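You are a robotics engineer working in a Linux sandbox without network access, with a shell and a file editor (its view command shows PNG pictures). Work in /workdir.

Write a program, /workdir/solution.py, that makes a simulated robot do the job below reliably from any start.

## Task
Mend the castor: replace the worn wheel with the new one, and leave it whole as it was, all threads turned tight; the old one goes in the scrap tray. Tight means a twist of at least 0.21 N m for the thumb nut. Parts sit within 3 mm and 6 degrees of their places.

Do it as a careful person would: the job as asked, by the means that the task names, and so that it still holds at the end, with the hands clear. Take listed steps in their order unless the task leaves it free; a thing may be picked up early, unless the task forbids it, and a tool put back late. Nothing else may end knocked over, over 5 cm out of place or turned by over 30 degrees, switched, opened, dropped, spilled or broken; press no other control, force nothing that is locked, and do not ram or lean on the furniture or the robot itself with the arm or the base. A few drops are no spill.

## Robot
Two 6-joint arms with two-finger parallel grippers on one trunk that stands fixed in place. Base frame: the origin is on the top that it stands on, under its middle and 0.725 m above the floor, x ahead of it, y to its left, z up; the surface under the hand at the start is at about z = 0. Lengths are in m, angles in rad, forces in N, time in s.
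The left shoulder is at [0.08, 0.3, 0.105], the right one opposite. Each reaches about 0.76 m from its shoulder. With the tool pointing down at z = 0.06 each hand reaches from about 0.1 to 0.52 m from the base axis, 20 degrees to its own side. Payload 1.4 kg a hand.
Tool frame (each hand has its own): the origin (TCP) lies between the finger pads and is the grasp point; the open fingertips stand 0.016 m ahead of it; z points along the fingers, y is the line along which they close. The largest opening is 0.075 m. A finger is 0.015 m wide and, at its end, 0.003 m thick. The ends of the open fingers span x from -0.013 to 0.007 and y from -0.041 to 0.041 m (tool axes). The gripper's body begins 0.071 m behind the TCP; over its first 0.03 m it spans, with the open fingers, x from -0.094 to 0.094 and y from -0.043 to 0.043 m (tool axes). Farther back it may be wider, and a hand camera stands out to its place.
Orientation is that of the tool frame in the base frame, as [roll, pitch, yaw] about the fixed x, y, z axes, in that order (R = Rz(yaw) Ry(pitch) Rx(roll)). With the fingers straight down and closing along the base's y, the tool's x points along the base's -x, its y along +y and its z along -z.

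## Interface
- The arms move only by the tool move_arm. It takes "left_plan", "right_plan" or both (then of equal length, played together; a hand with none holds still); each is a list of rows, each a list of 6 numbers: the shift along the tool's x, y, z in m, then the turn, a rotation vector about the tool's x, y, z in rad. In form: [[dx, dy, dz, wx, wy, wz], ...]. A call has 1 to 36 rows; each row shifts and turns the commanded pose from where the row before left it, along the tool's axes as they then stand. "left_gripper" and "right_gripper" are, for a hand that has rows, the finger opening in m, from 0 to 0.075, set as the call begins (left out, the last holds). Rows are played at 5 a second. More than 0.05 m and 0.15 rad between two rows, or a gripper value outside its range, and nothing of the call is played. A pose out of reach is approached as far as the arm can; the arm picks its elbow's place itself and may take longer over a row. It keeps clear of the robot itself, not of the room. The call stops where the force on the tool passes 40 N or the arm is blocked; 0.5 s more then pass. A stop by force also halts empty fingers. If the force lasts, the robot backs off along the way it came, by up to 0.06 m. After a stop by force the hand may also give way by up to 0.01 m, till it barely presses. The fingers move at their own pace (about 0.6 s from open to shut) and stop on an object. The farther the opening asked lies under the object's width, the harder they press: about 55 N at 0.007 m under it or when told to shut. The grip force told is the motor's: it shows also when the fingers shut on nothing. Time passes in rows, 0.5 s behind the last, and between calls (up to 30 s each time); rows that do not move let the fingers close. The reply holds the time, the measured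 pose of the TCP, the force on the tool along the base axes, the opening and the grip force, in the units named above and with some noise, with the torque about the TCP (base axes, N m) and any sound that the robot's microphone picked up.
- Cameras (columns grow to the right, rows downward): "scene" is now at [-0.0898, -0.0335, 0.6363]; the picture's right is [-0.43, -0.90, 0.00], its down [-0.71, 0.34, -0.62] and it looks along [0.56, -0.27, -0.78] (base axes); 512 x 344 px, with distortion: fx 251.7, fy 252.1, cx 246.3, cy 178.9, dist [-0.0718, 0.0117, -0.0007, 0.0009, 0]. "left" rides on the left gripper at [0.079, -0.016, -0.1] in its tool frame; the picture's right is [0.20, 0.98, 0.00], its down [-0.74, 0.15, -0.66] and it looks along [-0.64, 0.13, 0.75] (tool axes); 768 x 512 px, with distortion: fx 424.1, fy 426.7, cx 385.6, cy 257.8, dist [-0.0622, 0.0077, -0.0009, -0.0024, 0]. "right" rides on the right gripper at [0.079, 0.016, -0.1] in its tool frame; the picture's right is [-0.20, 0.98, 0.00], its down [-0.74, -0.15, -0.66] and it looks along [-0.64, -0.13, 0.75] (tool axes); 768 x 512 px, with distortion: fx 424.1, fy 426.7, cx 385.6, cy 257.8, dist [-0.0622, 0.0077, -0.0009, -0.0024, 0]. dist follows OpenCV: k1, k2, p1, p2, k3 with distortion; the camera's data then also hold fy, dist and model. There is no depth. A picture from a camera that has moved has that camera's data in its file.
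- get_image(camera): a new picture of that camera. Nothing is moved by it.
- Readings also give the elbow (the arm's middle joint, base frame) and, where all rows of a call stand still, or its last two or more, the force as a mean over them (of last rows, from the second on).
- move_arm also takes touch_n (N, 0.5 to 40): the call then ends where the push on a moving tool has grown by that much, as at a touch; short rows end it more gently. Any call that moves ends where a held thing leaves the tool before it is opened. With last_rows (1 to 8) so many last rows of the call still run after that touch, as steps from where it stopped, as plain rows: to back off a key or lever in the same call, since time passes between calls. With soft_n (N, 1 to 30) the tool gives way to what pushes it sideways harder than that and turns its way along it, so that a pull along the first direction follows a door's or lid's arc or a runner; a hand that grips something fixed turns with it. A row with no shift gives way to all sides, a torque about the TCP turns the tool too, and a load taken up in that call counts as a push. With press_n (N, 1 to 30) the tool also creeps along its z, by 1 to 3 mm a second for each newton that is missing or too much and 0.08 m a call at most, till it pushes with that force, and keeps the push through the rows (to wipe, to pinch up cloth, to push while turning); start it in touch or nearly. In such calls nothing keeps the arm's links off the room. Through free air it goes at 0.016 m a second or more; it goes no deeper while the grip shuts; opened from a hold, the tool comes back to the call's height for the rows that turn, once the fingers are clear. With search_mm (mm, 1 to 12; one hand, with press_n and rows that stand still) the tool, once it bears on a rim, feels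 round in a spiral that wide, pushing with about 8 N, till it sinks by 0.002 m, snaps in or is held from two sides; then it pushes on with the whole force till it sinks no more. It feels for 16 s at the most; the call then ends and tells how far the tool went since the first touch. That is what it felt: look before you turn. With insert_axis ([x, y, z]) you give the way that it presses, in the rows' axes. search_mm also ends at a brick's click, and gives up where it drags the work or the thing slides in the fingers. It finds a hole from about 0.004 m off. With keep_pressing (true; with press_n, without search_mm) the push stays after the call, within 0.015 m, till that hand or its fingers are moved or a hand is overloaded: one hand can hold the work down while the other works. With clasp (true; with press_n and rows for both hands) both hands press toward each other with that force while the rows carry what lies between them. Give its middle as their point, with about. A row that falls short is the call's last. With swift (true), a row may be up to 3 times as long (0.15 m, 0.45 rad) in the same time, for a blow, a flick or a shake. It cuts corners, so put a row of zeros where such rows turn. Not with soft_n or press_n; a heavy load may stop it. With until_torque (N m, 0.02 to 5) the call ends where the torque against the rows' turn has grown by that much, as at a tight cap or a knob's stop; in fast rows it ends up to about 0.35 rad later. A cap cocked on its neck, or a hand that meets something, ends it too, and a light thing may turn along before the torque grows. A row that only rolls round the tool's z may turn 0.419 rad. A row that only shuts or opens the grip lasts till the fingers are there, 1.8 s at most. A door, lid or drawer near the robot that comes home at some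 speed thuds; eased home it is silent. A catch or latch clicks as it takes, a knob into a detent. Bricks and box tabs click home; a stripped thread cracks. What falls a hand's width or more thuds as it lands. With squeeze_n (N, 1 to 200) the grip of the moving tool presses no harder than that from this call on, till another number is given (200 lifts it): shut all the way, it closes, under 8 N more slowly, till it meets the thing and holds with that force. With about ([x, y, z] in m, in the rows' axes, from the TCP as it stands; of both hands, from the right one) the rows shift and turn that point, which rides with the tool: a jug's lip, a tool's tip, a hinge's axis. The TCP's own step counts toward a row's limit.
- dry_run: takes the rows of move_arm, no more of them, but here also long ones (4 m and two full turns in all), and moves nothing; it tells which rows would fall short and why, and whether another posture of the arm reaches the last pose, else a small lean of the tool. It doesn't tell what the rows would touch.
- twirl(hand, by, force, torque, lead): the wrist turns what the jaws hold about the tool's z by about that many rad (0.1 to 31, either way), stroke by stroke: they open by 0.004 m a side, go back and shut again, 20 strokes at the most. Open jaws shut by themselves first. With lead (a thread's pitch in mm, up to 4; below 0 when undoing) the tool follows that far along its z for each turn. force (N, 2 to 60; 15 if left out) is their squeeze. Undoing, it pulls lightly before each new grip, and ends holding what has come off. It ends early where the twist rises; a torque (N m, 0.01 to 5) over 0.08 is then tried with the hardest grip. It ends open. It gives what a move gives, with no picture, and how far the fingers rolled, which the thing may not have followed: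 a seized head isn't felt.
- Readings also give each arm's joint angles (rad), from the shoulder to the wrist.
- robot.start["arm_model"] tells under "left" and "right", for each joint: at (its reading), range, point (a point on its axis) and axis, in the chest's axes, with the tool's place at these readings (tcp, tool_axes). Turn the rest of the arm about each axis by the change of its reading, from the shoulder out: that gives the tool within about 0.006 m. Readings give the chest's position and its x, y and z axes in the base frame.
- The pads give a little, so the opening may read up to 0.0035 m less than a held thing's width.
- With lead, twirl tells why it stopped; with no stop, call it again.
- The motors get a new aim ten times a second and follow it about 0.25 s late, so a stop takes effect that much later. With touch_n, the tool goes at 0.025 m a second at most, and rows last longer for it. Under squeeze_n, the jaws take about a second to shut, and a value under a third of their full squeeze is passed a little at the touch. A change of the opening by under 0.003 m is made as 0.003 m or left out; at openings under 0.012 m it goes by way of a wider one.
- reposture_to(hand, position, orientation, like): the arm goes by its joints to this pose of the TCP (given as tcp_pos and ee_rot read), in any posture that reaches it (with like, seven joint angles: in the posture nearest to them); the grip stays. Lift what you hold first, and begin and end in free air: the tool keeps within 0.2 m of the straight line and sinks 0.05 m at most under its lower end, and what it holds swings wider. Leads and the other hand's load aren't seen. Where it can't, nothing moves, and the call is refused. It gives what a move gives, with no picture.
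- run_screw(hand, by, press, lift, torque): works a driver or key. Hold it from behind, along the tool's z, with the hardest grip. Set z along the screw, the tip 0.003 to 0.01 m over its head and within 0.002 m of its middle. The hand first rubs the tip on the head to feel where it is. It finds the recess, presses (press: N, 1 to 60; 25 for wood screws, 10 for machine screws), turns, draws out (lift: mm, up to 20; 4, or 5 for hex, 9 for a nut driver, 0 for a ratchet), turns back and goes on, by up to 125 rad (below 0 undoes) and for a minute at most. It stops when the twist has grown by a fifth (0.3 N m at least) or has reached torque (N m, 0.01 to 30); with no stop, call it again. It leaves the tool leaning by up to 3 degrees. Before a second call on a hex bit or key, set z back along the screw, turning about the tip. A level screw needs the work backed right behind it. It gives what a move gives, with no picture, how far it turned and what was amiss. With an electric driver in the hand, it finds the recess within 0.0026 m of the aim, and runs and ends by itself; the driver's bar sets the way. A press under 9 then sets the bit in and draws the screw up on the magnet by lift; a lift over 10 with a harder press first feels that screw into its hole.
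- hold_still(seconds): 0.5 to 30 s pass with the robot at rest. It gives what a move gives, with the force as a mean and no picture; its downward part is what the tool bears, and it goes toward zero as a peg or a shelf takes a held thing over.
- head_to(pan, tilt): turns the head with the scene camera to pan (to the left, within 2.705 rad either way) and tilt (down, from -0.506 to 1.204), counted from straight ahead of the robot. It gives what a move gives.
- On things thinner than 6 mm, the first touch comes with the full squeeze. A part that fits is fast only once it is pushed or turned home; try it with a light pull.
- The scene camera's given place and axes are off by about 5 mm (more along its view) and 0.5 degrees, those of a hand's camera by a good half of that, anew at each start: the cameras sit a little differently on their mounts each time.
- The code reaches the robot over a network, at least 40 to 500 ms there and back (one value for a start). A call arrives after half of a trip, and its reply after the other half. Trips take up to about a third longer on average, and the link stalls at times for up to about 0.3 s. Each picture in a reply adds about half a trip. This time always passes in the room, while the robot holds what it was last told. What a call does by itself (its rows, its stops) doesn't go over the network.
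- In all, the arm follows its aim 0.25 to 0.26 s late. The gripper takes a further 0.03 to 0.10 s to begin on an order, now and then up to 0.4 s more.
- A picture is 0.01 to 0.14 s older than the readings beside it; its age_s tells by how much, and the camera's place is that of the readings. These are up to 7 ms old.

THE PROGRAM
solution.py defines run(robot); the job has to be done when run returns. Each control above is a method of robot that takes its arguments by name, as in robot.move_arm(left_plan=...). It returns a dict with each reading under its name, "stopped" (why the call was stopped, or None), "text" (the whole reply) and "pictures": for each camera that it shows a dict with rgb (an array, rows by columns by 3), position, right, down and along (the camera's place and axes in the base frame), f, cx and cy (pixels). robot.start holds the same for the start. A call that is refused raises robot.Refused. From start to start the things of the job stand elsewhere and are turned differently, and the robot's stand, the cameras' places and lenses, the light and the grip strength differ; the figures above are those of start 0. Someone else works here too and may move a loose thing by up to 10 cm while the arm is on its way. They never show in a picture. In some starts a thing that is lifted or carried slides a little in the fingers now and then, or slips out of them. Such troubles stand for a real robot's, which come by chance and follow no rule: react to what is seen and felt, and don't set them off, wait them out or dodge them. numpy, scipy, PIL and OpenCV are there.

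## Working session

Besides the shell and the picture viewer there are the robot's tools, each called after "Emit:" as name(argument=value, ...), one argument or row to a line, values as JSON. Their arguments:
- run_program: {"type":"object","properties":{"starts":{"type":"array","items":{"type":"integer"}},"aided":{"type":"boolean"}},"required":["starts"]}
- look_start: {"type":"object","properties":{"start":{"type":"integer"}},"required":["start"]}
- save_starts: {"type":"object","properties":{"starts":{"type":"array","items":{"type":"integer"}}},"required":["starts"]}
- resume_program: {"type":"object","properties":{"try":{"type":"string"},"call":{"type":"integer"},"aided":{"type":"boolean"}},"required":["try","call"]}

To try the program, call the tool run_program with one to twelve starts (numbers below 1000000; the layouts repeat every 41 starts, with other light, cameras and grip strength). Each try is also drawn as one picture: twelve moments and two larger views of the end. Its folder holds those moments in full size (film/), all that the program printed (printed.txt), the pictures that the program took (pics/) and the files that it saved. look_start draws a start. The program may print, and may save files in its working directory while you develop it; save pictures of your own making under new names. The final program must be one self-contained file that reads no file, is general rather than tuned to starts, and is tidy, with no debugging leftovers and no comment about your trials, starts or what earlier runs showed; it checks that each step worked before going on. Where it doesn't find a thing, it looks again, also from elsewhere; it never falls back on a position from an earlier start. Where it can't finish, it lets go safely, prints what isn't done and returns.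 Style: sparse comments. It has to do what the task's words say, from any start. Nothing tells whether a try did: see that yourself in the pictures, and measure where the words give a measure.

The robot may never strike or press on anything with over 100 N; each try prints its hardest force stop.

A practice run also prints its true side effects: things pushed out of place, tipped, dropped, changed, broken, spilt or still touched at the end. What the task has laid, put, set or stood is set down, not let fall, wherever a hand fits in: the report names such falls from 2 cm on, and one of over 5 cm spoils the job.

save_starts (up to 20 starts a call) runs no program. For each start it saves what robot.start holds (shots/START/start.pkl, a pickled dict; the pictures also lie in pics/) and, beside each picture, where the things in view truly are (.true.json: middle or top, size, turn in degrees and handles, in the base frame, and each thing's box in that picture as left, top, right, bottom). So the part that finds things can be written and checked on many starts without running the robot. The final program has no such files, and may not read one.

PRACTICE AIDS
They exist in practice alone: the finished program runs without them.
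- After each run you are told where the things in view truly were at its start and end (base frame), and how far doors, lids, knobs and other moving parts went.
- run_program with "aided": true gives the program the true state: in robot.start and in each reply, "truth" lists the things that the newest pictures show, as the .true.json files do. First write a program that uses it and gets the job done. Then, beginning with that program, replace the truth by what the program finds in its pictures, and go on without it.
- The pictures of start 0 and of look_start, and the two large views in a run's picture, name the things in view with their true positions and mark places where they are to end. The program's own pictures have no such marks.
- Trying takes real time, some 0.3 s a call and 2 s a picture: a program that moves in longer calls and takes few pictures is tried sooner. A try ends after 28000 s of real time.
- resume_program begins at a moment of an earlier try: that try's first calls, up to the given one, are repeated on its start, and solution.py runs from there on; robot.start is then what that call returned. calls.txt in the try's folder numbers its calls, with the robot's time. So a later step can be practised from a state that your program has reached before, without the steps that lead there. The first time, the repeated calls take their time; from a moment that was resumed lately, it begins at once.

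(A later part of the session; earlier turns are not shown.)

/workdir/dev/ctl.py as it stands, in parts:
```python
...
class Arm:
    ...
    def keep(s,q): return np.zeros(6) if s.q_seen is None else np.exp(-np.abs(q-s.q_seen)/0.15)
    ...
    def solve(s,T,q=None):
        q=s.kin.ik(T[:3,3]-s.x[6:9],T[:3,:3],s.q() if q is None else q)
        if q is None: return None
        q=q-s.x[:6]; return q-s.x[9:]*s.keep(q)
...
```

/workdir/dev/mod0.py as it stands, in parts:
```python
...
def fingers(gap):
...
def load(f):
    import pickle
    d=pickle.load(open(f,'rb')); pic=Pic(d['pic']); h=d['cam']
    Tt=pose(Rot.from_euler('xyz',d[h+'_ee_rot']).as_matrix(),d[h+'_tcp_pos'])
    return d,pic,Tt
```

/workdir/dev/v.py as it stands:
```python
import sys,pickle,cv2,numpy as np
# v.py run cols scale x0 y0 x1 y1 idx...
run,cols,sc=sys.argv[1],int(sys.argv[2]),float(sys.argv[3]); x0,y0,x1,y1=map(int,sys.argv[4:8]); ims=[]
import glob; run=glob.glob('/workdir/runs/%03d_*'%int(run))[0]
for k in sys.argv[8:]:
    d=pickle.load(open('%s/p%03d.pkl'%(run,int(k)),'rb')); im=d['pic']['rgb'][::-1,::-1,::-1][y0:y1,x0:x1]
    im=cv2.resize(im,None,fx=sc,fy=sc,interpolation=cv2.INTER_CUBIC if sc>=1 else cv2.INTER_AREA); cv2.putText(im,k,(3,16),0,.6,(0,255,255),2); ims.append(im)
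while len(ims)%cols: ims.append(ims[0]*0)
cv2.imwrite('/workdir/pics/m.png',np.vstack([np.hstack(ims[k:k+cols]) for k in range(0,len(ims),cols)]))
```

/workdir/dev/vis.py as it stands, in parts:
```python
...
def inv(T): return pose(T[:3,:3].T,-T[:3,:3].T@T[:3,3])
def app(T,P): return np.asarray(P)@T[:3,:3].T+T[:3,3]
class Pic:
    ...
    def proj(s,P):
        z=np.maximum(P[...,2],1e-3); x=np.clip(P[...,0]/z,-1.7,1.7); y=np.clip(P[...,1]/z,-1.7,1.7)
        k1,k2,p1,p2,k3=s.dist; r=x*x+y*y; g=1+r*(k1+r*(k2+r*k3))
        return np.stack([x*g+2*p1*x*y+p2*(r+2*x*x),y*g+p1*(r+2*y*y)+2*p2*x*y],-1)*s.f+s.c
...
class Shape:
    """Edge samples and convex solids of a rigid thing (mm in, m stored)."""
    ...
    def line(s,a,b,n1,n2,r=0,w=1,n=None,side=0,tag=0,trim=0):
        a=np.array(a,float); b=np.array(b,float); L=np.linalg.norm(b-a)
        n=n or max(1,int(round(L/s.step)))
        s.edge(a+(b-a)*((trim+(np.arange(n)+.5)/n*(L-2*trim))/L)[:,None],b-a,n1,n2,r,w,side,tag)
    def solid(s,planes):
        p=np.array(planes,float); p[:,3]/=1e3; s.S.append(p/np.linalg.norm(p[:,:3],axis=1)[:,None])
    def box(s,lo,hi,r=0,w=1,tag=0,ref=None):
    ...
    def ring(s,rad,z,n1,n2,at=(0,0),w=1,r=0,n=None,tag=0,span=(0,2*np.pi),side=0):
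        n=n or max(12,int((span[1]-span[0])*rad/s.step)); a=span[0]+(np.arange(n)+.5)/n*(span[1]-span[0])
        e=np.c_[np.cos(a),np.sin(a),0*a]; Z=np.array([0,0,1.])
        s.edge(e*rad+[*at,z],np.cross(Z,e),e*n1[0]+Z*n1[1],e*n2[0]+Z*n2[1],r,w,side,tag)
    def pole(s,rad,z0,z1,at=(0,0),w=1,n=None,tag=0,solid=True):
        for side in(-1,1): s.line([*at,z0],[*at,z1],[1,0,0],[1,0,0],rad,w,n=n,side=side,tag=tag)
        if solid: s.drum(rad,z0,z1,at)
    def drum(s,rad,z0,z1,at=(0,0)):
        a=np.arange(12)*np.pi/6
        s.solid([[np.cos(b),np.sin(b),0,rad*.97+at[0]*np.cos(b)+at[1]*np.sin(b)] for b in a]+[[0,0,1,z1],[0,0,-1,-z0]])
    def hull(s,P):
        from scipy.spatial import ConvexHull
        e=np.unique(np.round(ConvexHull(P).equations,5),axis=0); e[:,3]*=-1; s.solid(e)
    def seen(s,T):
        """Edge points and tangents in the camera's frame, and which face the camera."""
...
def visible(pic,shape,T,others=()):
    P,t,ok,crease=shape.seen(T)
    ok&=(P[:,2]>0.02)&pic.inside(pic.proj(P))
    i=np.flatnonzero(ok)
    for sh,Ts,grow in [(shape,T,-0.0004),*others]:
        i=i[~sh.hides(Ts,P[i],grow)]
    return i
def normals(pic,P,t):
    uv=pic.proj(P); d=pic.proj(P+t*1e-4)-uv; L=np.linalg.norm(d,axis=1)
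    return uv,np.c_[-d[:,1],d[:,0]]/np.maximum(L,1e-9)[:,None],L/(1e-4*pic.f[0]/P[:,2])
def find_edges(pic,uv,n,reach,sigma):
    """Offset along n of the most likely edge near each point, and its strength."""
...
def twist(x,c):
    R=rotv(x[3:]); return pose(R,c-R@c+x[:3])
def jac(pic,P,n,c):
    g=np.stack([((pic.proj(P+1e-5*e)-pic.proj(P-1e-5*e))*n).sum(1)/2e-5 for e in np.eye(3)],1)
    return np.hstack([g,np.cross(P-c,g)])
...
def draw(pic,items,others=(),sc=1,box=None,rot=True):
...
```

Emit:
resume_program(
  try="008_start0",
  call=202,
  aided=true,
)

```text
start 0: the program ran to its end; ended at 504 s after 115 calls; force stops 0; side effects: none; picture: runs/011_start0/film.png
truly, at the start (base frame, m): new wheel middle [0.308, 0.042, 0.031], turned 170.0 degrees; side plate middle [0.3, -0.159, 0.099], turned -90.0 degrees; thumb nut middle [0.3, -0.203, 0.111], turned -90.0 degrees; thumb nut middle [0.3, -0.115, 0.111], turned -90.0 degrees; yellow axle cap middle [0.3, -0.115, 0.126], turned -90.0 degrees; worn wheel middle [0.3, -0.115, 0.059], turned -90.0 degrees; castor fork in its holder middle [0.3, -0.178, 0.068], turned -90.0 degrees; scrap tray middle [0.31, -0.45, 0.023], turned -90.0 degrees; repair board middle [0.32, -0.115, 0.005], turned -90.0 degrees; castor leaflet middle [0.572, -0.118, 0.133], turned -93.0 degrees; yut throwing stick middle [0.43, 0.582, 0.046], turned -90.0 degrees; yut throwing stick middle [0.43, 0.614, 0.046], turned -90.0 degrees; game tray middle [0.43, 0.63, 0.05], turned -180.0 degrees; new year envelope middle [0.65, 0.65, 0.036], its own corners [[0.597, 0.564, 0.035], [0.687, 0.556, 0.035], [0.703, 0.736, 0.035], [0.613, 0.744, 0.035]], 100% lying open
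truly, at the end (base frame, m): new wheel middle [0.308, 0.042, 0.031], turned 170.0 degrees; white spacer middle [0.175, -0.055, 0.006], turned -63.0 degrees; side plate middle [0.164, -0.159, 0.005], turned -90.0 degrees; thumb nut middle [0.389, -0.183, 0.016], turned 178.0 degrees; thumb nut middle [0.395, -0.223, 0.016], turned 2.0 degrees; worn wheel middle [0.31, -0.451, 0.035], turned -158.0 degrees; scrap tray top [0.31, -0.45, 0.013], turned -90.0 degrees; repair board middle [0.32, -0.115, 0.005], turned -90.0 degrees; castor fork in its holder middle [0.3, -0.178, 0.068], turned -90.0 degrees; yut throwing stick middle [0.43, 0.582, 0.046], turned -90.0 degrees; castor leaflet middle [0.572, -0.118, 0.133], turned -93.0 degrees; yut throwing stick middle [0.43, 0.614, 0.046], turned -90.0 degrees; game tray middle [0.43, 0.63, 0.05], turned -180.0 degrees; new year envelope middle [0.65, 0.65, 0.036], its own corners [[0.597, 0.564, 0.035], [0.687, 0.556, 0.035], [0.703, 0.736, 0.035], [0.613, 0.744, 0.035]], 100% lying open
truly, parts that move: ginger sweet carton back flap turns from 0 (shut) to 108 (open) degrees: 106 at the start, 106 to 106 on the way, 106 at the end; ginger sweet carton left flap turns from 0 (shut) to 108 (open) degrees: 100 at the start, 100 to 100 on the way, 100 at the end
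.6 q6 -0.07 lag [-0.6 -1.2 -0. ] []
look 332 lift wheel score 0.43 n 202 innov [-0.8  0.6  1.2] [-0.5  0.1 -0.5] sd [1.6 0.4 2.2] at [ -2.4   0.1 187. ]
     truth new wheel [  8. 157.  31.] 170.0 0
     truth worn wheel [  1.   0. 156.] -90.0 0
look 333 park wheel score 0.69 n 24 innov [ 0.6 -0.   0.9] [ 0.  -0.2 -0. ] sd [9.5 8.  8.3] at [   9.6 -335.9   79.2]
down t=463.9 tcp [   7.8 -334.7   63.4] F [1.3, -1.1, 9.8] Tq [-0.09, 0.0, -0.02] gap 0.0352 gf 32.6 q6 -0.07 lag [-0.2  1.2 -2.8] []
look 334 parked wheel score 0.75 n 24 innov [0.4 0.  1.6] [-0.2 -0.   0.1] sd [9.4 8.  8.1] at [   9.3 -334.1   81.6]
     truth new wheel [  8. 157.  31.] 170.0 0
     truth worn wheel [  10. -336.   35.] -158.0 0
look 335 parked high score 0.99 n 28 innov [ 0.4 -0.2  0.6] [ 0.1 -0.2 -0.1] sd [7.4 8.3 9.9] at [  10.1 -336.5  184.5]
look 336 bare score 0.73 n 480 innov [-0.2  2.1 -0.3] [0.  0.2 0.2] sd [0.1 0.2 0.3] at [-15.7 -42.1 149.5]
look 337 bare score 0.76 n 486 innov [-0.4 -0.3  0.2] [-0.1 -0.1 -0.1] sd [0.1 0.1 0.3] at [-18.3 -45.1 150.2]
look 338 bare score 0.78 n 238 innov [-0.4  0.1 -0.7] [-0.  -0.1 -0.3] sd [0.1 0.4 0.3] at [-19.2 -46.3 149.6]
look 339 bare score 0.79 n 190 innov [-1.9  4.   0.6] [-1.2  0.3 -0.8] sd [1.  0.4 1.4] at [ -1.7   2.  186.3]
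look 340 bare score 0.69 n 517 innov [-1.6 -0.9  0.3] [-0.3 -0.2 -0.1] sd [0.3 0.2 0.2] at [-49.1 -44.3 150.2]
look 341 bare score 0.62 n 507 innov [-0.3  0.5  0. ] [ 0.6 -0.2  0.3] sd [0.2 0.2 0.3] at [-57.  -88.7 123.6]
look 342 bare score 0.69 n 454 innov [-0.2  0.7 -1.1] [-0.4 -0.3 -0.1] sd [0.2 0.2 0.3] at [-73.8   3.9 110.9]
look 343 bare score 0.85 n 156 innov [ 0.  -0.8 -0.7] [ 0.4 -0.1 -0.3] sd [0.2 0.3 0.9] at [-37.8 -22.3 149. ]
   !  ['row 4 (row 4: joint 6 at its end (1 is at the shoulder); short by 0.005 m and 0.122 rad)']
look 344 bare score 0.88 n 230 innov [-1.4  1.4 -0.5] [ 0.1 -0.2  0.3] sd [0.5 0.2 1.1] at [-23.2 -12.  151.3]
look 345 new score 0.95 n 101 innov [-0.   0.1 -3.8] [-0.2 -0.1 -0.2] sd [1.2 0.5 1.9] at [-20.4 137.  144.8]
look 346 new score 0.81 n 213 innov [ 0.  -3.3 -2.8] [-0.1 -0.3 -0.1] sd [1.3 0.4 1.5] at [-19.2 137.3 105.4]
look 347 new score 0.97 n 65 innov [ 1.2  0.  -1.6] [-0.1 -0.   0. ] sd [3.1 8.  3.2] at [  9.5 155.3  84.5]
look 348 new score 0.98 n 48 innov [ 0.2 -0.  -3.4] [-0.2  0.  -0.1] sd [4.2 8.  2.1] at [  8.9 156.   72.8]
look 349 new score 0.84 n 203 innov [ 0.3 -1.8 -1.5] [ 0.1 -0.3  0.1] sd [1.8 0.9 2.1] at [  7.9 154.4  75. ]
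SAVED bare clock 503.9
```

```bash
cd /workdir; head -70 runs/011_start0/printed.txt; tail -3 runs/011_start0/calls.txt; python3 dev/v.py 11 3 0.66 0 0 768 512 311 314 318 322 326 329 331 336 340 341 345 348
```

```text
0.0
look 300 over plate score 0.68 n 454 innov [-0.4  0.8 -0.1] [-0.1 -0.1  0.2] sd [0.1 0.2 0.2] at [  0.3 -43.4 127. ]
look 301 over plate score 0.66 n 451 innov [-0.   0.2 -0. ] [-0.  -0.1  0.1] sd [0.1 0.2 0.2] at [ -0.4 -45.  124.5]
look 302 at plate score 0.69 n 381 innov [ 0.2 -0.4 -0.2] [ 0.  -0.  -0.1] sd [0.1 0.2 0.2] at [  0.2 -44.8 110.8]
at t=382.0 tcp [  0.2 -44.8 110.8] F [0.9, 1.0, 1.7] Tq [-0.05, 0.01, -0.05] gap 0.0478 gf 0.0 q6 -0.99 lag [-0.  -0.1 -0.4] []
shut t=384.1 tcp [  0.5 -44.7 110.5] F [-2.4, -2.6, 1.1] Tq [-0.01, -0.03, -0.03] gap 0.0334 gf 21.2 q6 -0.99 lag [-0.3 -0.2 -0.1] []
look 303 shut score 0.67 n 347 innov [-0.4  0.7 -0.4] [ 0.2 -0.2  0. ] sd [0.1 0.2 0.2] at [  0.1 -44.  110.1]
lift t=385.6 tcp [ -0.1 -44.5 120.4] F [-0.6, -1.2, -3.0] Tq [0.0, -0.06, 0.02] gap 0.0334 gf 21.6 q6 -0.99 lag [ 0.1 -0.   2.2] []
look 304 lift plate score 0.48 n 429 innov [ 0.5  0.3 -0.8] [ 0.2  0.  -0. ] sd [0.1 0.2 0.3] at [  0.4 -44.2 119.6]
     truth side plate [  1. -44. 108.] -90.0 0
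lift t=387.7 tcp [ -0.3 -43.9 133. ] F [-0.4, 0.4, -2.9] Tq [0.01, -0.06, -0.04] gap 0.0334 gf 21.6 q6 -0.99 lag [ 0.3 -0.6  1.6] []
look 305 lift plate score 0.47 n 447 innov [ 0.3 -0.5 -0.4] [ 0.1 -0.2 -0.2] sd [0.1 0.3 0.3] at [  0.  -44.4 132.6]
     truth side plate [  1. -44. 121.] -90.0 0
lift t=390.0 tcp [ -0.1 -44.1 145.9] F [-2.9, -2.4, -3.0] Tq [-0.02, -0.06, 0.01] gap 0.0334 gf 21.0 q6 -0.99 lag [ 0.1 -0.4  0.6] []
look 306 lift plate score 0.44 n 465 innov [ 0.4 -0.1  0. ] [ 0.2 -0.1  0.1] sd [0.1 0.4 0.3] at [  0.3 -44.2 145.9]
     truth side plate [  1. -44. 134.] -90.0 0
look 307 park plate score 0.69 n 133 innov [0.7 4.5 0.1] [0.2 1.2 0.2] sd [1.3 1.5 2.1] at [-133.1  -36.8   26. ]
down t=395.8 tcp [-137.1  -43.4   17.1] F [0.4, 2.6, 23.0] Tq [0.23, 0.1, 0.06] gap 0.0334 gf 21.3 q6 -0.60 lag [ 2.  -1.2 -3.5] []
look 308 parked plate score 0.67 n 131 innov [ 0.4  1.5 -3.3] [-0.   0.6  0.6] sd [1.4 1.8 2.3] at [-135.9  -42.4   30.4]
     truth side plate [-136.  -44.    5.] -90.0 0
look 309 parked high score 0.67 n 673 innov [ 1.1 -0.6 -0.5] [-0.4 -0.4 -0.5] sd [0.2 0.5 0.4] at [-133.3  -41.4  148.2]
look 310 no plate score 0.70 n 723 innov [-0.6  0.3  0.4] [ 0.  -0.   0.2] sd [0.1 0.1 0.2] at [-21.6 -44.  150.5]
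look 311 no plate score 0.67 n 803 innov [ 0.1 -0.7 -0.3] [-0.2  0.  -0.4] sd [0.1 0.1 0.2] at [-19.7 -45.2 150.1]
look 312 no plate score 0.70 n 508 innov [-0.4 -0.4 -0.6] [-0.  -0.  -0.2] sd [0.1 0.3 0.3] at [-19.7 -44.9 148.8]
0.0
look 313 over spacer score 0.63 n 539 innov [-0.9  0.7 -0.8] [-0.   0.   0.3] sd [0.1 0.1 0.2] at [ -1.7  -1.4 109.9]
look 314 over spacer score 0.64 n 523 innov [ 0.9 -0.9  0. ] [ 0.3 -0.  -0.3] sd [0.1 0.1 0.2] at [  0.6   0.2 113.8]
look 315 at spacer score 0.61 n 519 innov [-0.3  0.1 -0.4] [-0.  -0.   0.1] sd [0.2 0.1 0.2] at [ -0.9  -0.1 100.1]
at t=415.5 tcp [ -1.   -0.1 100.2] F [0.1, -0.3, 1.3] Tq [0.01, 0.04, 0.0] gap 0.0363 gf 0.0 q6 -0.07 lag [ 0.2 -0.1 -2. ] []
shut t=418.0 tcp [ 0.  -0.3 99.8] F [0.2, -0.3, 0.2] Tq [0.0, 0.0, -0.01] gap 0.0209 gf 15.0 q6 -0.07 lag [-0.8  0.1 -1.6] []
look 316 shut score 0.62 n 497 innov [-0.1  0.4 -0.3] [ 0. -0. -0.] sd [0.2 0.1 0.2] at [-0.1  0.  99.5]
lift t=419.7 tcp [  0.5   0.7 116.6] F [-1.3, -0.1, -2.0] Tq [0.01, -0.04, -0.02] gap 0.0209 gf 15.0 q6 -0.07 lag [-0.9 -1.  -1.4] []
look 317 lift spacer score 0.65 n 513 innov [ 0.2 -0.1 -0.6] [ 0.1 -0.1  0. ] sd [0.1 0.1 0.2] at [  0.7   0.6 116. ]
     truth white spacer [  1.   0. 104.] -90.0 0
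lift t=421.4 tcp [  1.6   1.1 134.5] F [-3.2, -2.5, -2.0] Tq [-0.03, -0.04, 0.03] gap 0.0209 gf 14.9 q6 -0.07 lag [-2.  -1.3 -2.6] []
look 318 lift spacer score 0.65 n 499 innov [-0.1  0.2 -0.3] [ 0.1 -0.1  0.1] sd [0.2 0.1 0.3] at [  1.5   1.3 134.2]
     truth white spacer [  2.   1. 122.] -90.0 0
lift t=423.1 tcp [  1.2   1.4 150.8] F [-2.8, -2.6, -2.6] Tq [0.05, -0.03, 0.01] gap 0.0209 gf 15.1 q6 -0.07 lag [-1.5 -1.7 -2.3] []
look 319 lift spacer score 0.63 n 508 innov [ 0.3 -0.2 -0.4] [ 0.1 -0.1 -0.1] sd [0.2 0.1 0.3] at [  1.5   1.3 150.4]
     truth white spacer [  2.   1. 138.] -90.0 0
look 320 park spacer score 0.62 n 151 innov [ 2.  -2.2 -0.7] [-0.3  1.6  0.1] sd [1.4 0.6 1.7] at [-124.4   57.9   33.7]
down t=427.9 tcp [-125.8   59.6   21.4] F [-0.8, -3.4, 7.7] Tq [0.11, 0.06, -0.03] gap 0.0209 gf 14.7 q6 -0.07 lag [ 0.5 -0.2 -5.9] []
look 321 parked spacer score 0.38 n 179 innov [-2.4 -0.2  2.9] [ 0.3  1.5 -0.1] sd [2.2 0.7 2.7] at [-127.2   59.8   42.2]
     truth white spacer [-125.   60.    6.] -63.0 0
look 322 parked high score 0.67 n 555 innov [-0.6  2.1 -3.3] [-0.5 -0.3 -0.1] sd [0.6 0.5 0.6] at [-124.6   62.8  150.3]
look 323 no spacer score 0.70 n 797 innov [-1.  -0.3  1.6] [ 0.   0.1 -0. ] sd [0.1 0.2 0.2] at [-19.5 -19.5 155.3]
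look 324 no spacer score 0.64 n 708 innov [-0.2 -0.4 -0. ] [-0.2 -0.  -0.3] sd [0.1 0.1 0.2] at [-19.3 -18.7 153.2]
look 325 no spacer score 0.69 n 468 innov [-0.1 -0.3 -0.7] [-0.1  0.1 -0.3] sd [0.2 0.3 0.4] at [-18.6 -19.2 151.6]
11.999999999999957
look 326 over wheel score 0.60 n 510 innov [-1.   0.4 -0.3] [-0.1  0.1  0.4] sd [0.2 0.1 0.2] at [ -5.   -1.  103.2]
look 327 over wheel score 0.61 n 492 innov [-0.1  0.1  0.2] [ 0.  -0.  -0.1] sd [0.2 0.1 0.2] at [ -1.4  -0.8 101.9]
look 328 at wheel score 0.58 n 500 innov [ 0.1 -0.4  0.2] [-0.1  0.  -0. ] sd [0.2 0.1 0.2] at [-1.4 -1.6 88.3]
at t=447.6 tcp [-1.4 -1.5 88.3] F [-0.1, 0.6, 2.4] Tq [-0.01, 0.02, -0.03] gap 0.0499 gf 0.1 q6 -0.07 lag [-0.7 -0.5 -1.5] []
shut t=449.9 tcp [-1.7 -1.3 87.8] F [1.0, 2.0, 4.0] Tq [-0.05, 0.03, 0.04] gap 0.0352 gf 32.6 q6 -0.07 lag [-0.4 -0.7 -1. ] []
look 329 shut score 0.57 n 498 innov [0.1 0.  0.1] [-0.1  0.1 -0.1] sd [0.2 0.1 0.2] at [-1.7 -1.3 87.8]
lift t=452.2 tcp [ -1.3  -1.5 117.8] F [-3.2, -3.5, -4.0] Tq [0.03, 0.01, 0.01] gap 0.0352 gf 32.9 q6 -0.07 lag [-0.9 -0.3  1.9] []
look 330 lift wheel score 0.40 n 242 innov [-0.1 -0.5  0.2] [0.1 0.1 0. ] sd [0.6 0.2 0.6] at [ -1.4  -1.9 118. ]
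     truth new wheel [  8. 157.  31.] 170.0 0
     truth worn wheel [ 0. -1. 89.] -90.0 0
lift t=455.0 tcp [ -1.5  -2.  152.2] F [-2.6, -2.2, -4.1] Tq [0.04, -0.04, 0.01] gap 0.0352 gf 32.4 q6 -0.07 lag [-0.7  0.3  0.4] []
look 331 lift wheel score 0.47 n 231 innov [-0.6 -0.1 -0.7] [-0.  -0.1  0. ] sd [0.5 0.2 0.7] at [ -2.1  -2.1 151.6]
     truth new wheel [  8. 157.  31.] 170.0 0
     truth worn wheel [  0.  -1. 123.] -90.0 0
lift t=457.8 tcp [ -1.6  -0.5 185.7] F [-0.2, 0.4, -1.3] Tq [0.04, -0.02, 0.02] gap 0.0352 gf 32.6 q6 -0.07 lag [-0.6 -1.2 -0. ] []
look 332 lift wheel score 0.43 n 202 innov [-0.8  0.6  1.2] [-0.5  0.1 -0.5] sd [1.6 0.4 2.2] at [ -2.4   0.1 187. ]
     truth new wheel [  8. 157.  31.] 170.0 0
     truth worn wheel [  1.   0. 156.] -90.0 0
look 333 park wheel score 0.69 n 24 innov [ 0.6 -0.   0.9] [ 0.  -0.2 -0. ] sd [9.5 8.  8.3] at [   9.6 -335.9   79.2]
down t=463.9 tcp [   7.8 -334.7   63.4] F [1.3, -1.1, 9.8] Tq [-0.09, 0.0, -0.02] gap 0.0352 gf 32.6 q6 -0.07 lag [-0.2  1.2 -2.8] []
look 334 parked wheel score 0.75 n 24 innov [0.4 0.  1.6] [-0.2 -0.   0.1] sd [9.4 8.  8.1] at [   9.3 -334.1   81.6]
315 499.8 s get_image
316 503.9 s move_arm
317 504.0 s get_image
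```

View /workdir/pics/m.png

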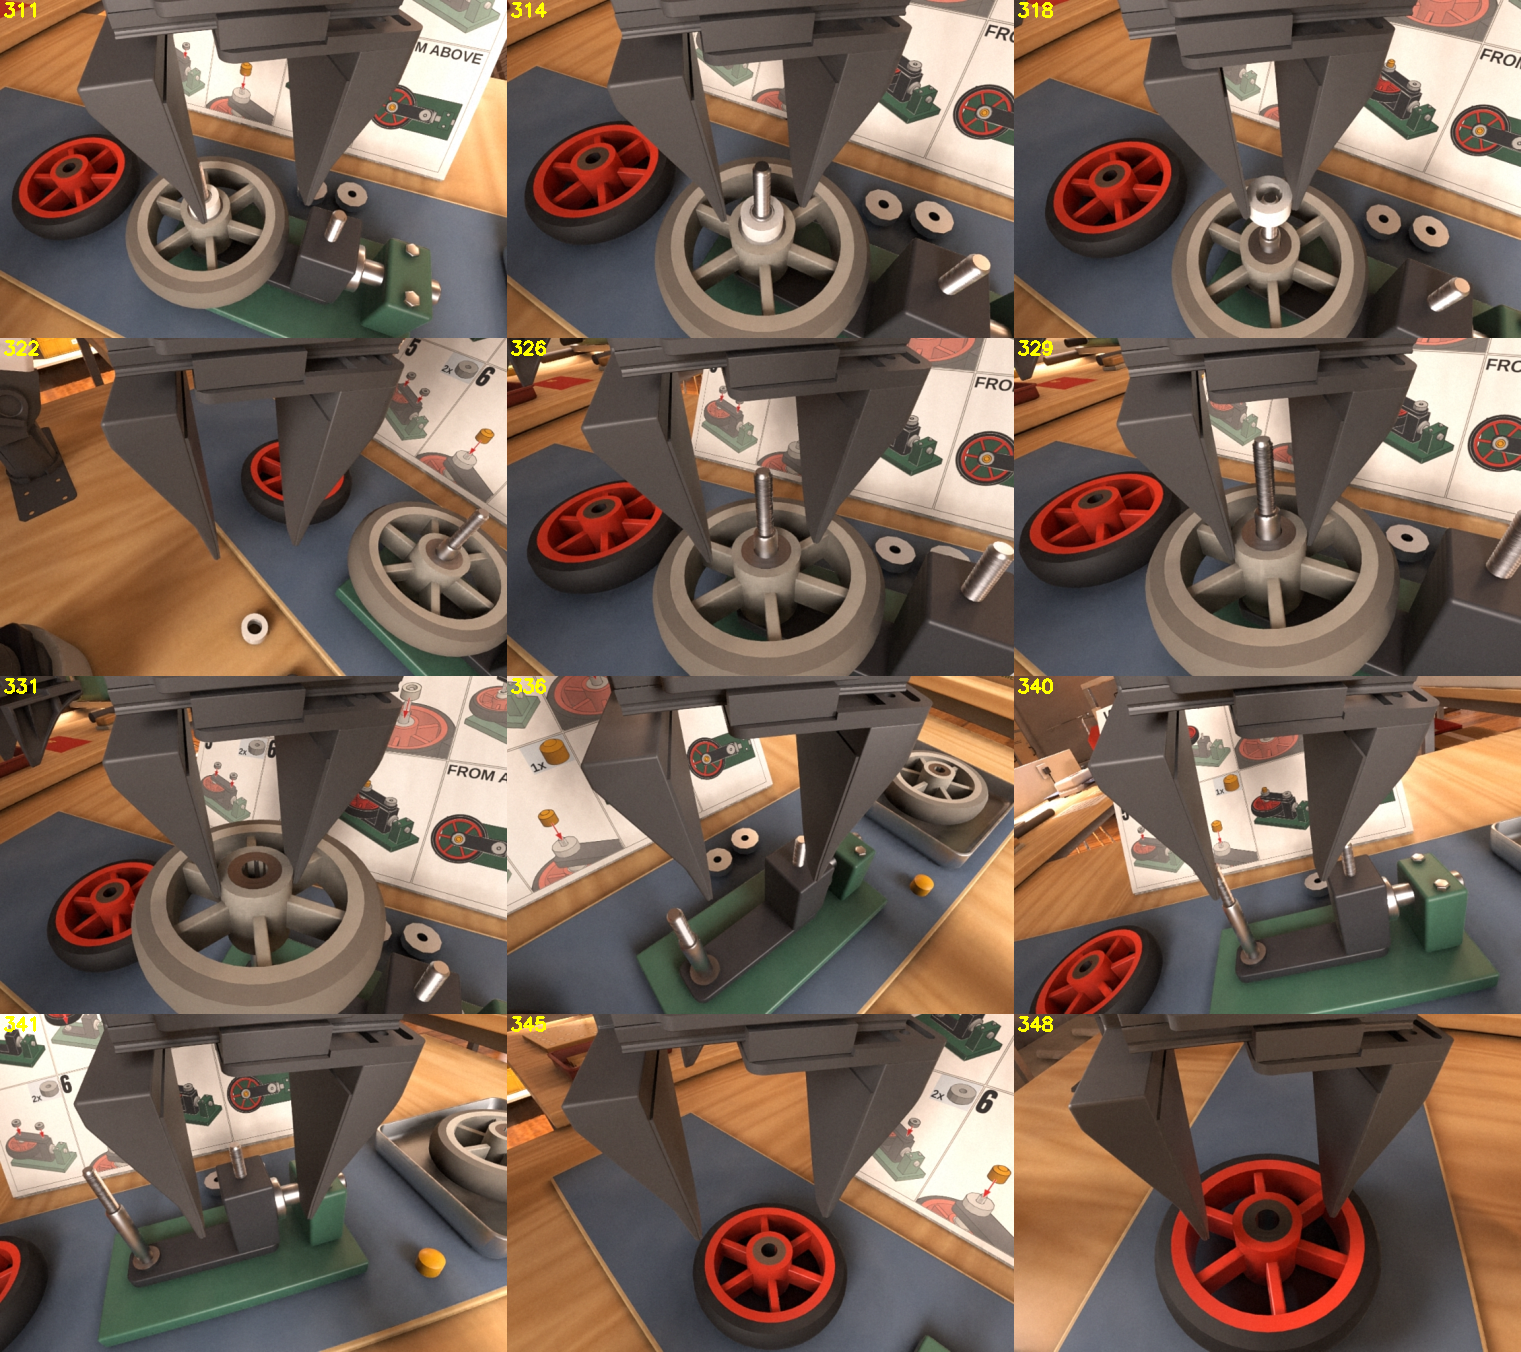

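```bash
cd /workdir; cat > /tmp/z.py <<'E'
import pickle,cv2,numpy as np,sys,glob
# z.py run cols size spec...  spec=idx,x,y,half
run=glob.glob('/workdir/runs/%03d_*'%int(sys.argv[1]))[0]; cols=int(sys.argv[2]); size=int(sys.argv[3]); ims=[]
for sp in sys.argv[4:]:
    k,x,y,h=map(int,sp.split(','))
    im=pickle.load(open('%s/p%03d.pkl'%(run,k),'rb'))['pic']['rgb'][::-1,::-1,::-1]
    im=cv2.copyMakeBorder(im,200,200,200,200,0)[y+200-h:y+200+h,x+200-h:x+200+h]
    im=cv2.resize(im,(size,size),interpolation=cv2.INTER_CUBIC); cv2.putText(im,str(k),(3,16),0,.6,(0,255,255),2); ims.append(im)
while len(ims)%cols: ims.append(ims[0]*0)
cv2.imwrite('/workdir/pics/m.png',np.vstack([np.hstack(ims[k:k+cols]) for k in range(0,len(ims),cols)]))
E
cp /tmp/z.py dev/z.py; python3 dev/z.py 11 3 500 329,380,235,90 318,385,330,80 341,190,320,100 348,385,320,70 331,385,300,70 306,385,330,150
```

```text
(no output)
```

View /workdir/pics/m.png

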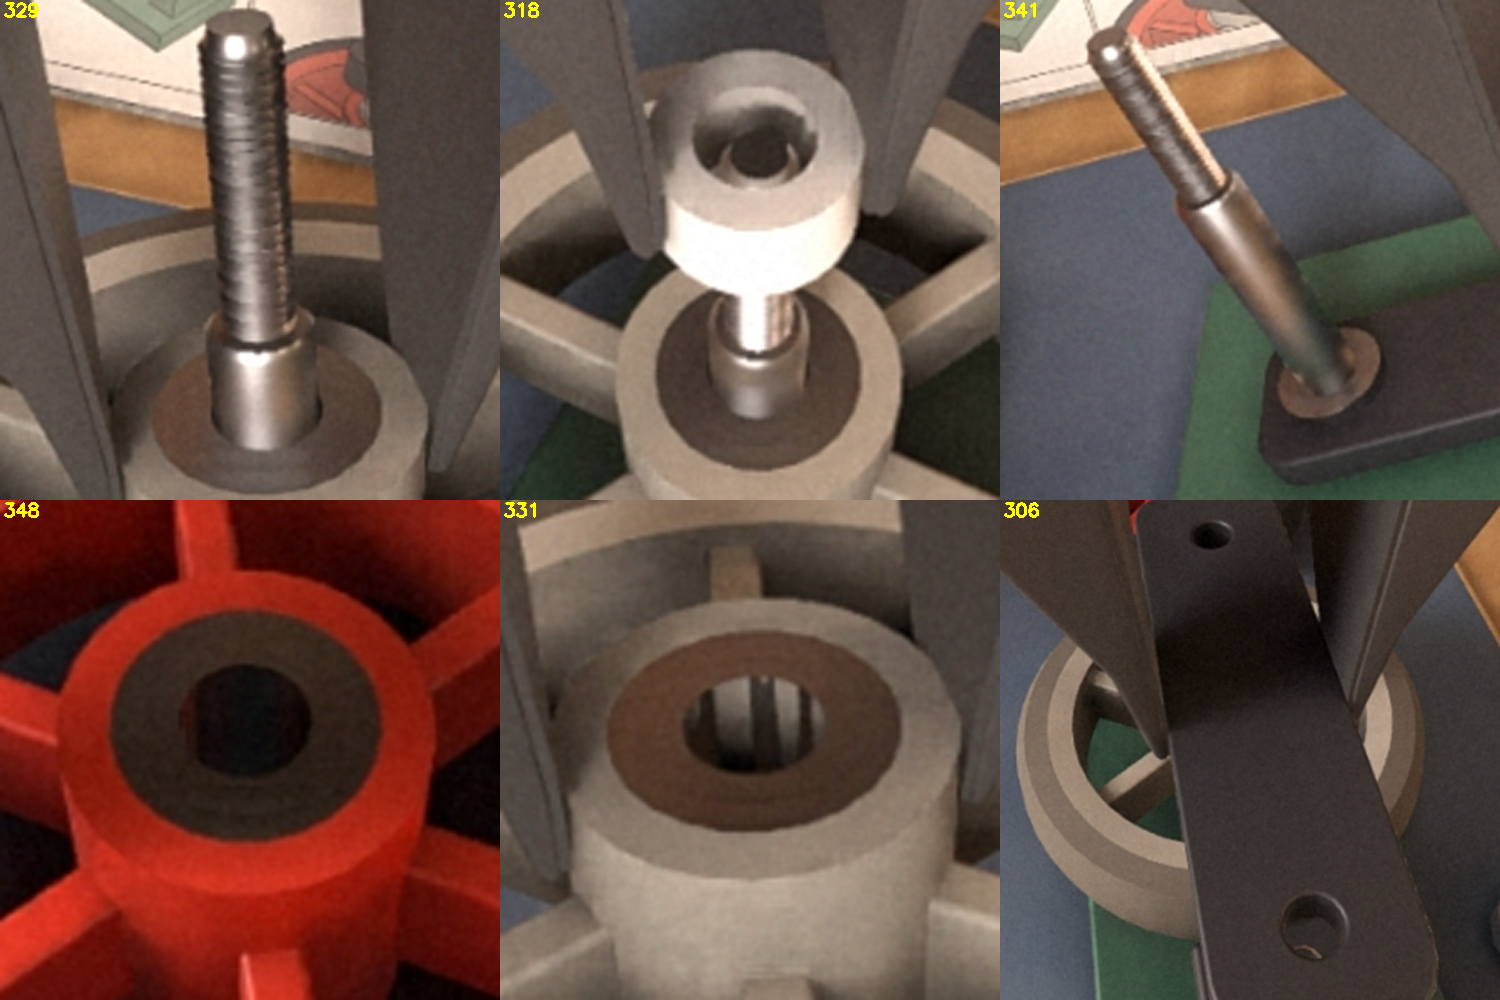

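```bash
cd /workdir; python3 dev/z.py 11 2 750 331,385,330,190 348,385,330,190 342,150,330,190 333,385,330,190
```

```text
(no output)
```

View /workdir/pics/m.png

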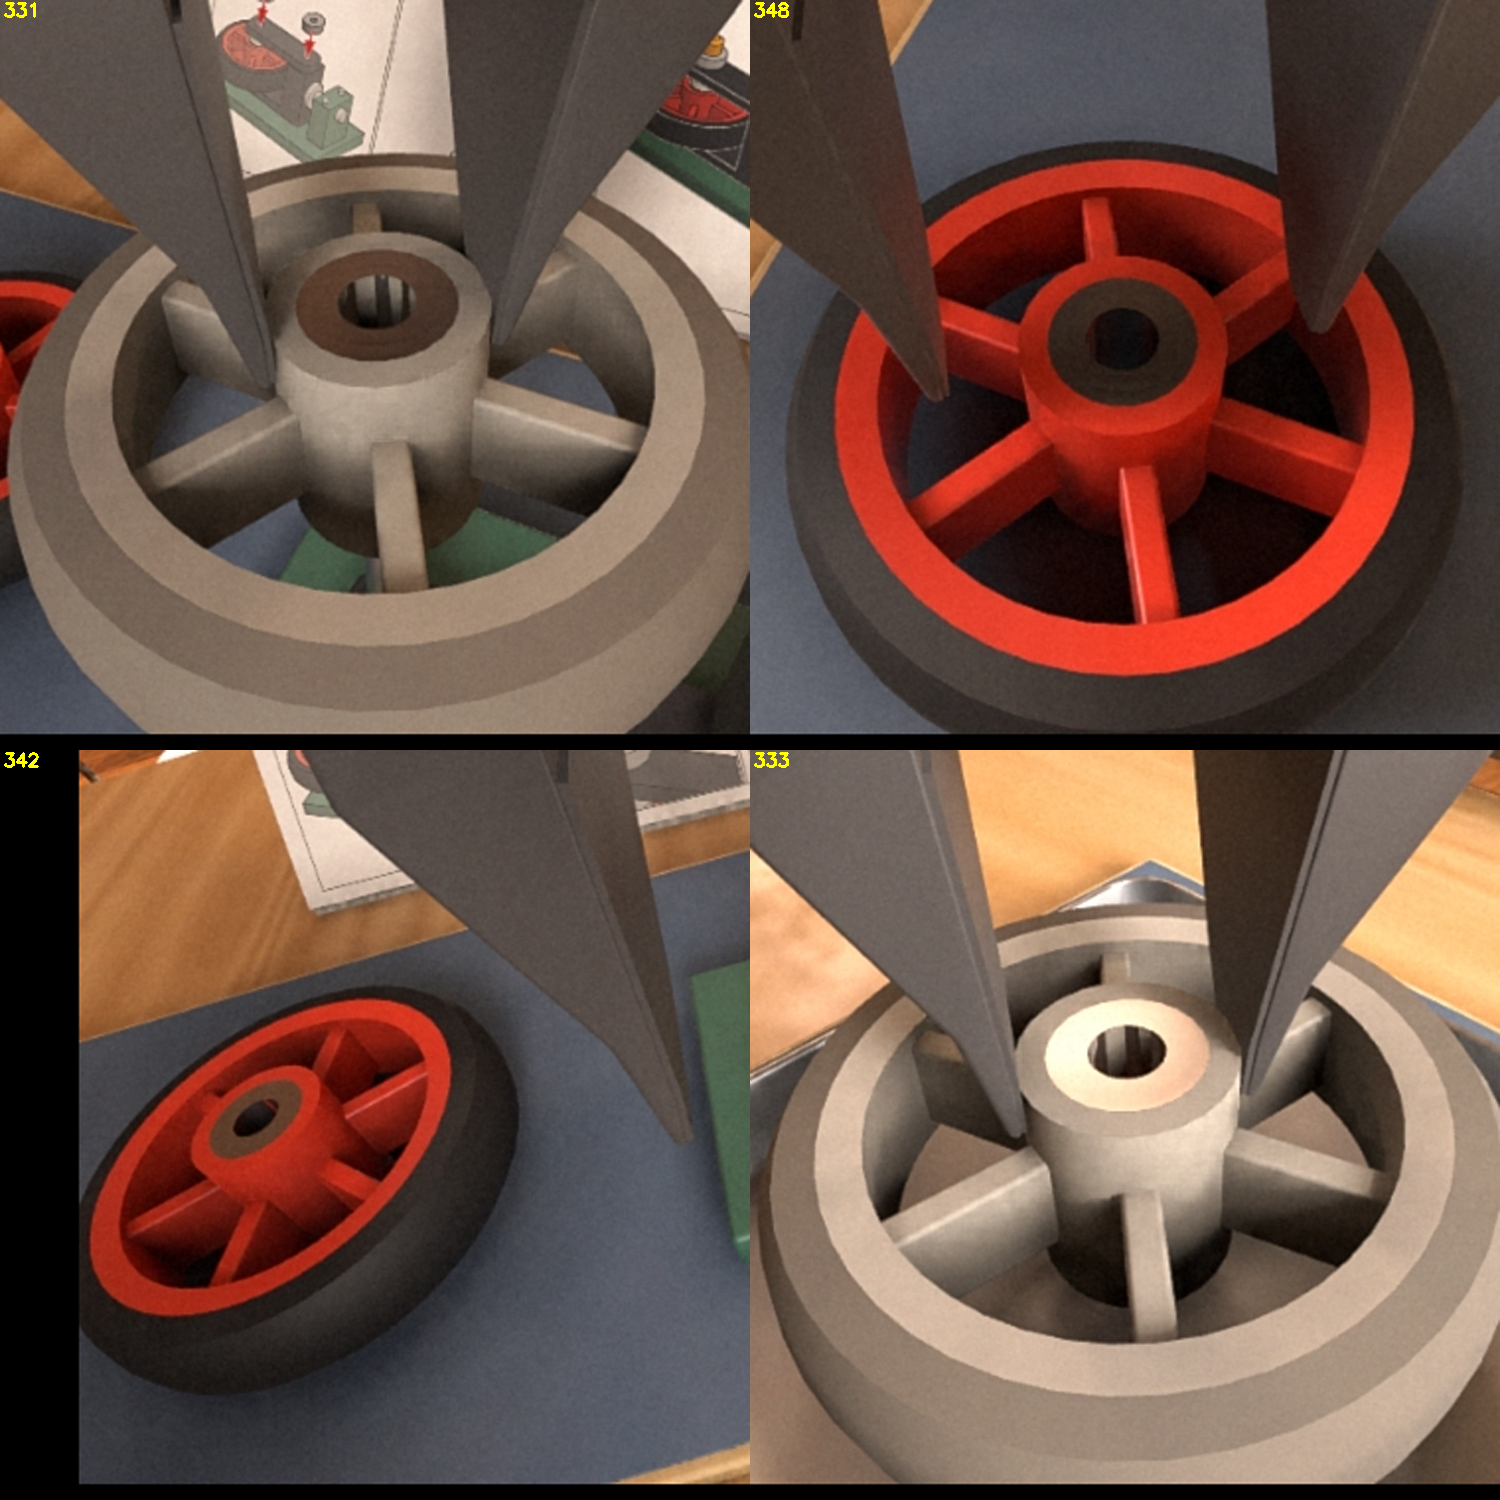

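```bash
cd /workdir; cat > dev/mod1.py <<'E'
from mod0 import *
P1=dict(bx=50,by1=39.1,by0=-165,bz=23,br=2,gx=24,gy0=-156,gy1=-128.4,gz=77.3,gr=2.5,kx=19,ky0=-106,ky1=-72.1,kz0=31.5,kz=94,kr=1.8,
 lx=17,ly1=17,lz0=25,lz1=35,lr=1.5,wr=11,wz=37,sr=6,sz=93,tr=4,tz=127,uz=118,ry=-88,bdx0=-90.9,bdx1=131,
 hr=18,hz=81,br1=13,br0=6.5,r0=44,z0=73,r1=51,z1=73,r2=58,z2=69,r3=62,z3=62,spr=11,spi=6.5,spz=93,
 px=17,py1=17,py0=-105,pz=104.1,pr=1.2,pc=8,ph=4.7,nr=14.75,nz=118,ni=4,cr=9,cz=131,ct=7.5,ctz=134)
def full(p,parts):
    p=type('P',(),p); s=Shape()
    s.box([-p.bx,p.by0,9],[p.bx,p.by1,p.bz],p.br,ref=[100,205,12],tag=1)
    s.box([-p.gx,p.gy0,p.bz-5],[p.gx,p.gy1,p.gz],p.gr,ref=[50,25,60],tag=2)
    s.box([-p.kx,p.ky0,p.kz0],[p.kx,p.ky1,p.kz],p.kr,ref=[40,36,66],tag=3)
    for x in(p.bdx0,p.bdx1): s.line([x,-300,9],[x,300,9],[0,0,1],[0,0,1],n=60,tag=8)
    for sx in(-1,1):
        for z,nz in((p.lz0+p.lr,-1),(p.lz1-p.lr,1)):
            s.line([sx*(p.lx-p.lr),-72,z],[sx*(p.lx-p.lr),p.ly1-8,z],[sx,0,0],[0,0,nz],p.lr,n=30,tag=10)
    for z,nz in((p.lz0+p.lr,-1),(p.lz1-p.lr,1)): s.line([-9,p.ly1-p.lr,z],[9,p.ly1-p.lr,z],[0,1,0],[0,0,nz],p.lr,n=7,tag=10)
    s.solid([[1,0,0,p.lx-.5],[-1,0,0,p.lx-.5],[0,1,0,p.ly1-1],[0,-1,0,100],[0,0,1,p.lz1-.5],[0,0,-1,-p.lz0-.5]])
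    s.ring(p.wr,p.wz,(1,0),(0,1),n=28,tag=11); s.pole(p.sr,40,p.sz,n=22,tag=12); s.pole(p.tr,95,p.tz-1,n=14,tag=13); s.pole(p.tr,95,p.uz-1,n=10,tag=14,at=(0,p.ry))
    s.ring(p.tr-1,p.tz+1,(1,1),(0,1),n=12,tag=15); s.ring(p.tr-1,p.uz+1,(1,1),(0,1),n=12,tag=15,at=(0,p.ry))
    if 'wheel' in parts:
        s.ring(p.hr,p.hz,(1,0),(0,1),n=44,tag=20); s.pole(p.hr,66,p.hz,n=6,tag=20); s.drum(p.hr,37,70)
        s.ring(p.br1,p.hz,(0,1),(0,1),n=32,tag=21); s.ring(p.br0,p.hz,(0,1),(0,1),n=16,tag=22)
        s.ring(p.r0,p.z0,(-1,0),(0,1),n=100,tag=23); s.ring(p.r1,p.z1,(0,1),(0,1),n=120,tag=24)
        s.ring(p.r2,p.z2,(.5,1),(1,.5),n=120,tag=25); s.ring(p.r3,p.z3,(1,.5),(1,0),n=120,tag=26,r=.3); s.ring(p.r3,118-p.z3,(1,-.5),(1,0),n=120,tag=27,r=.3)
        s.ring(p.r2,118-p.z2,(.5,-1),(1,-.5),n=120,tag=28,r=.3); s.ring(p.r0,118-p.z0,(-1,0),(0,-1),n=100,tag=29)
        for k in range(16):
            s.hull(np.array([[r*np.cos(a),r*np.sin(a),z] for a in(k*np.pi/8,(k+1)*np.pi/8) for r,z in((45.5,72.5),(51,72.5),(58,68),(61,62),(61,56),(58,50),(45.5,45.5))]))
    if 'spacer' in parts:
        s.ring(p.spr,p.spz,(1,0),(0,1),n=28,tag=30); s.ring(p.spr,p.hz,(1,0),(1,0),n=28,tag=30); s.pole(p.spr,p.hz,p.spz,n=5,tag=30); s.ring(p.spi,p.spz,(0,1),(0,1),n=16,tag=31)
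    if 'plate' in parts:
        z0,z1=94+p.pr,p.pz-p.pr
        for sx in(-1,1):
            for z,nz in((z0,-1),(z1,1)):
                s.line([sx*(p.px-p.pr),p.py0+p.pc,z],[sx*(p.px-p.pr),p.py1-p.pc,z],[sx,0,0],[0,0,nz],p.pr,n=40,tag=4)
                y=p.py1-p.pr if sx>0 else p.py0+p.pr
                s.line([-8,y,z],[8,y,z],[0,sx,0],[0,0,nz],p.pr,n=7,tag=4)
        s.solid([[1,0,0,p.px-.5],[-1,0,0,p.px-.5],[0,1,0,p.py1-1],[0,-1,0,-p.py0-1],[0,0,1,p.pz-.1],[0,0,-1,-94.5]])
        for y in(0,p.ry): s.ring(p.ph,p.pz,(0,1),(0,1),at=(0,y),n=12,tag=41)
    for y,k in((0,'nut0'),(p.ry,'nut1')):
        if k in parts: s.ring(p.nr,p.nz,(1,0),(0,1),at=(0,y),n=36,tag=5); s.ring(p.nr,p.pz,(1,0),(1,0),at=(0,y),n=36,tag=5); s.pole(p.nr,p.pz,p.nz,at=(0,y),n=5,tag=5)
    if 'cap' in parts: s.pole(p.cr,119,p.cz,n=5,tag=6); s.drum(7,119,134); s.ring(p.cr,119,(1,0),(1,0),n=22,tag=6); s.ring(p.ct,p.ctz,(1,1),(0,1),n=20,tag=61)
    return s
E
cat > dev/t8.py <<'E'
import sys; sys.path.insert(0,'/workdir/dev')
from mod1 import *
import pickle,glob
def bundle2(views,par,free,stages=(4,3,3,2,2,1.5,1.2,1,1),psig=5.,centre=(0,-.04,.08),posesig=(.02,.2),build=full):
    par=dict(par); p0=dict(par); nf=len(free)
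    for sg in stages:
        cache={}; data=[]
        for v in views:
            pic,T,oth,parts=v; key=frozenset(parts)
            if key not in cache: cache[key]=(build(par,parts),[build({**par,k:par[k]+0.05},parts) for k in free])
            S,Sd=cache[key]
            i=visible(pic,S,T,oth); P,t,_,cr=S.seen(T); P,t=P[i],t[i]
            uv,n,L=normals(pic,P,t); off,st=find_edges(pic,uv,n,np.ceil(2*sg+.5),sg*1.3)
            w=S.E[i,13]*np.minimum(L,1)*np.where(cr[i]&(S.E[i,12]>2e-4),0.15,1)*st
            c=app(T,centre); J=jac(pic,P,n,c)
            Jp=np.stack([((pic.proj(s.seen(T)[0][i])-uv)*n).sum(1)/0.05 for s in Sd],1); Jp[np.abs(Jp)>30]=0
            data.append((J,Jp,off,w,c,S.E[i,15]))
        xp=np.zeros(nf); xs=[np.zeros(6) for v in views]
        for it in range(5):
            H=np.eye(nf)/psig**2; b=np.array([p0[k]-par[k] for k in free])/psig**2; keep=[]
            for (J,Jp,off,w,c,tag),x in zip(data,xs):
                r=off-J@x-Jp@xp; ww=w/(1+(r/(0.6*sg))**2)**2/sg**2
                A=J.T@(J*ww[:,None])+np.diag([1/posesig[0]**2]*3+[1/posesig[1]**2]*3); B=J.T@(Jp*ww[:,None]); g=J.T@(ww*off); Ai=np.linalg.inv(A)
                H+=Jp.T@(Jp*ww[:,None])-B.T@Ai@B; b+=Jp.T@(ww*off)-B.T@Ai@g; keep.append((Ai,B,g))
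            xp=np.linalg.solve(H,b); xs=[Ai@(g-B@xp) for Ai,B,g in keep]
        for k,x in zip(free,xp): par[k]+=x
        for v,x,dd in zip(views,xs,data): v[1]=twist(x,dd[4])@v[1]
    r=np.concatenate([d[2]-d[0]@x-d[1]@xp for d,x in zip(data,xs)]); w=np.concatenate([d[3] for d in data]); tag=np.concatenate([d[5] for d in data])
    print('inl by tag',{int(t):round(float((w*np.exp(-.5*(r/.8)**2))[tag==t].sum()/w[tag==t].sum()),2) for t in np.unique(tag)})
    sd=np.sqrt(np.diag(np.linalg.inv(H)))
    print(', '.join('%s=%.2f(%.2f)'%(k,par[k],s) for k,s in zip(free,sd)))
    return par
def view(f):
    d=pickle.load(open(f,'rb')); return [Pic(d['pic']),d['T'],[(fingers(d[d['cam']+'_finger_gap']),d['M'],.002)],d['parts']]
if __name__=='__main__':
    fs=['runs/011_start0/p%d.pkl'%k for k in(300,301,302,309,310,311,312,313,314,315,322,323,324,325,326,327,328,336,337,338,340,341,342,343,344)]
    fs+=sorted(glob.glob('runs/008_start0/p*.pkl'))[:40:4]+sorted(glob.glob('runs/006_start0/p*.pkl'))[:12:2]
    V=[view(f) for f in fs]
    free=[k for k in P1 if k not in('pc','ni','ry','kz')]
    par=bundle2(V,P1,free); pickle.dump((par,fs,[v[1] for v in V]),open('dev/p1.pk','wb'))
    ims=[draw(v[0],[(full(par,v[3]),v[1])],v[2],sc=2,box=(130,100,640,512)) for v in[V[0],V[8],V[15],V[21]]]
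    cv2.imwrite('pics/m.png',np.vstack([np.hstack(ims[:2]),np.hstack(ims[2:])]))
E
ls runs/008_start0/*.pkl | wc -l; ls runs/006_start0/*.pkl | wc -l; time python3 dev/t8.py
```

```text
16
23
inl by tag {1: 0.82, 2: 0.8, 3: 0.76, 4: 0.75, 5: 0.76, 6: 0.97, 8: 0.97, 10: 0.62, 11: 0.96, 12: 0.78, 13: 0.77, 14: 0.9, 15: 0.79, 20: 0.85, 21: 0.88, 22: 0.79, 23: 0.97, 24: 0.98, 25: 0.91, 26: 0.8, 27: 0.78, 28: 0.67, 29: 0.73, 30: 0.89, 31: 0.91, 41: 0.68, 61: 0.88}
bx=50.09(0.05), by1=39.82(0.07), by0=-164.73(0.15), bz=23.75(0.13), br=2.82(0.22), gx=23.57(0.15), gy0=-155.55(0.17), gy1=-128.16(0.15), gz=77.11(0.17), gr=2.51(0.52), kx=19.31(0.05), ky0=-106.09(0.06), ky1=-71.96(0.05), kz0=31.03(0.14), kr=2.97(0.16), lx=16.30(0.07), ly1=16.04(0.12), lz0=31.56(0.16), lz1=32.83(0.11), lr=-1.60(0.29), wr=11.01(0.05), wz=37.31(0.15), sr=5.99(0.04), sz=93.00(5.00), tr=3.99(0.01), tz=126.49(0.07), uz=117.61(0.07), bdx0=-91.03(0.05), bdx1=130.49(0.07), hr=18.01(0.02), hz=81.01(0.05), br1=12.94(0.03), br0=6.32(0.08), r0=43.85(0.02), z0=71.92(0.03), r1=51.00(0.02), z1=72.97(0.04), r2=57.97(0.02), z2=71.99(0.04), r3=61.36(0.04), z3=66.38(0.14), spr=11.02(0.03), spi=6.34(0.06), spz=93.08(0.09), px=16.21(0.04), py1=16.20(0.14), py0=-104.31(0.12), pz=103.65(0.08), pr=-1.46(0.17), ph=4.16(0.07), nr=14.77(0.02), nz=117.65(0.08), cr=9.10(0.05), cz=131.00(5.00), ct=9.04(0.06), ctz=130.66(0.13)
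real	0m57.604s
user	0m58.525s
sys	0m0.602s
```

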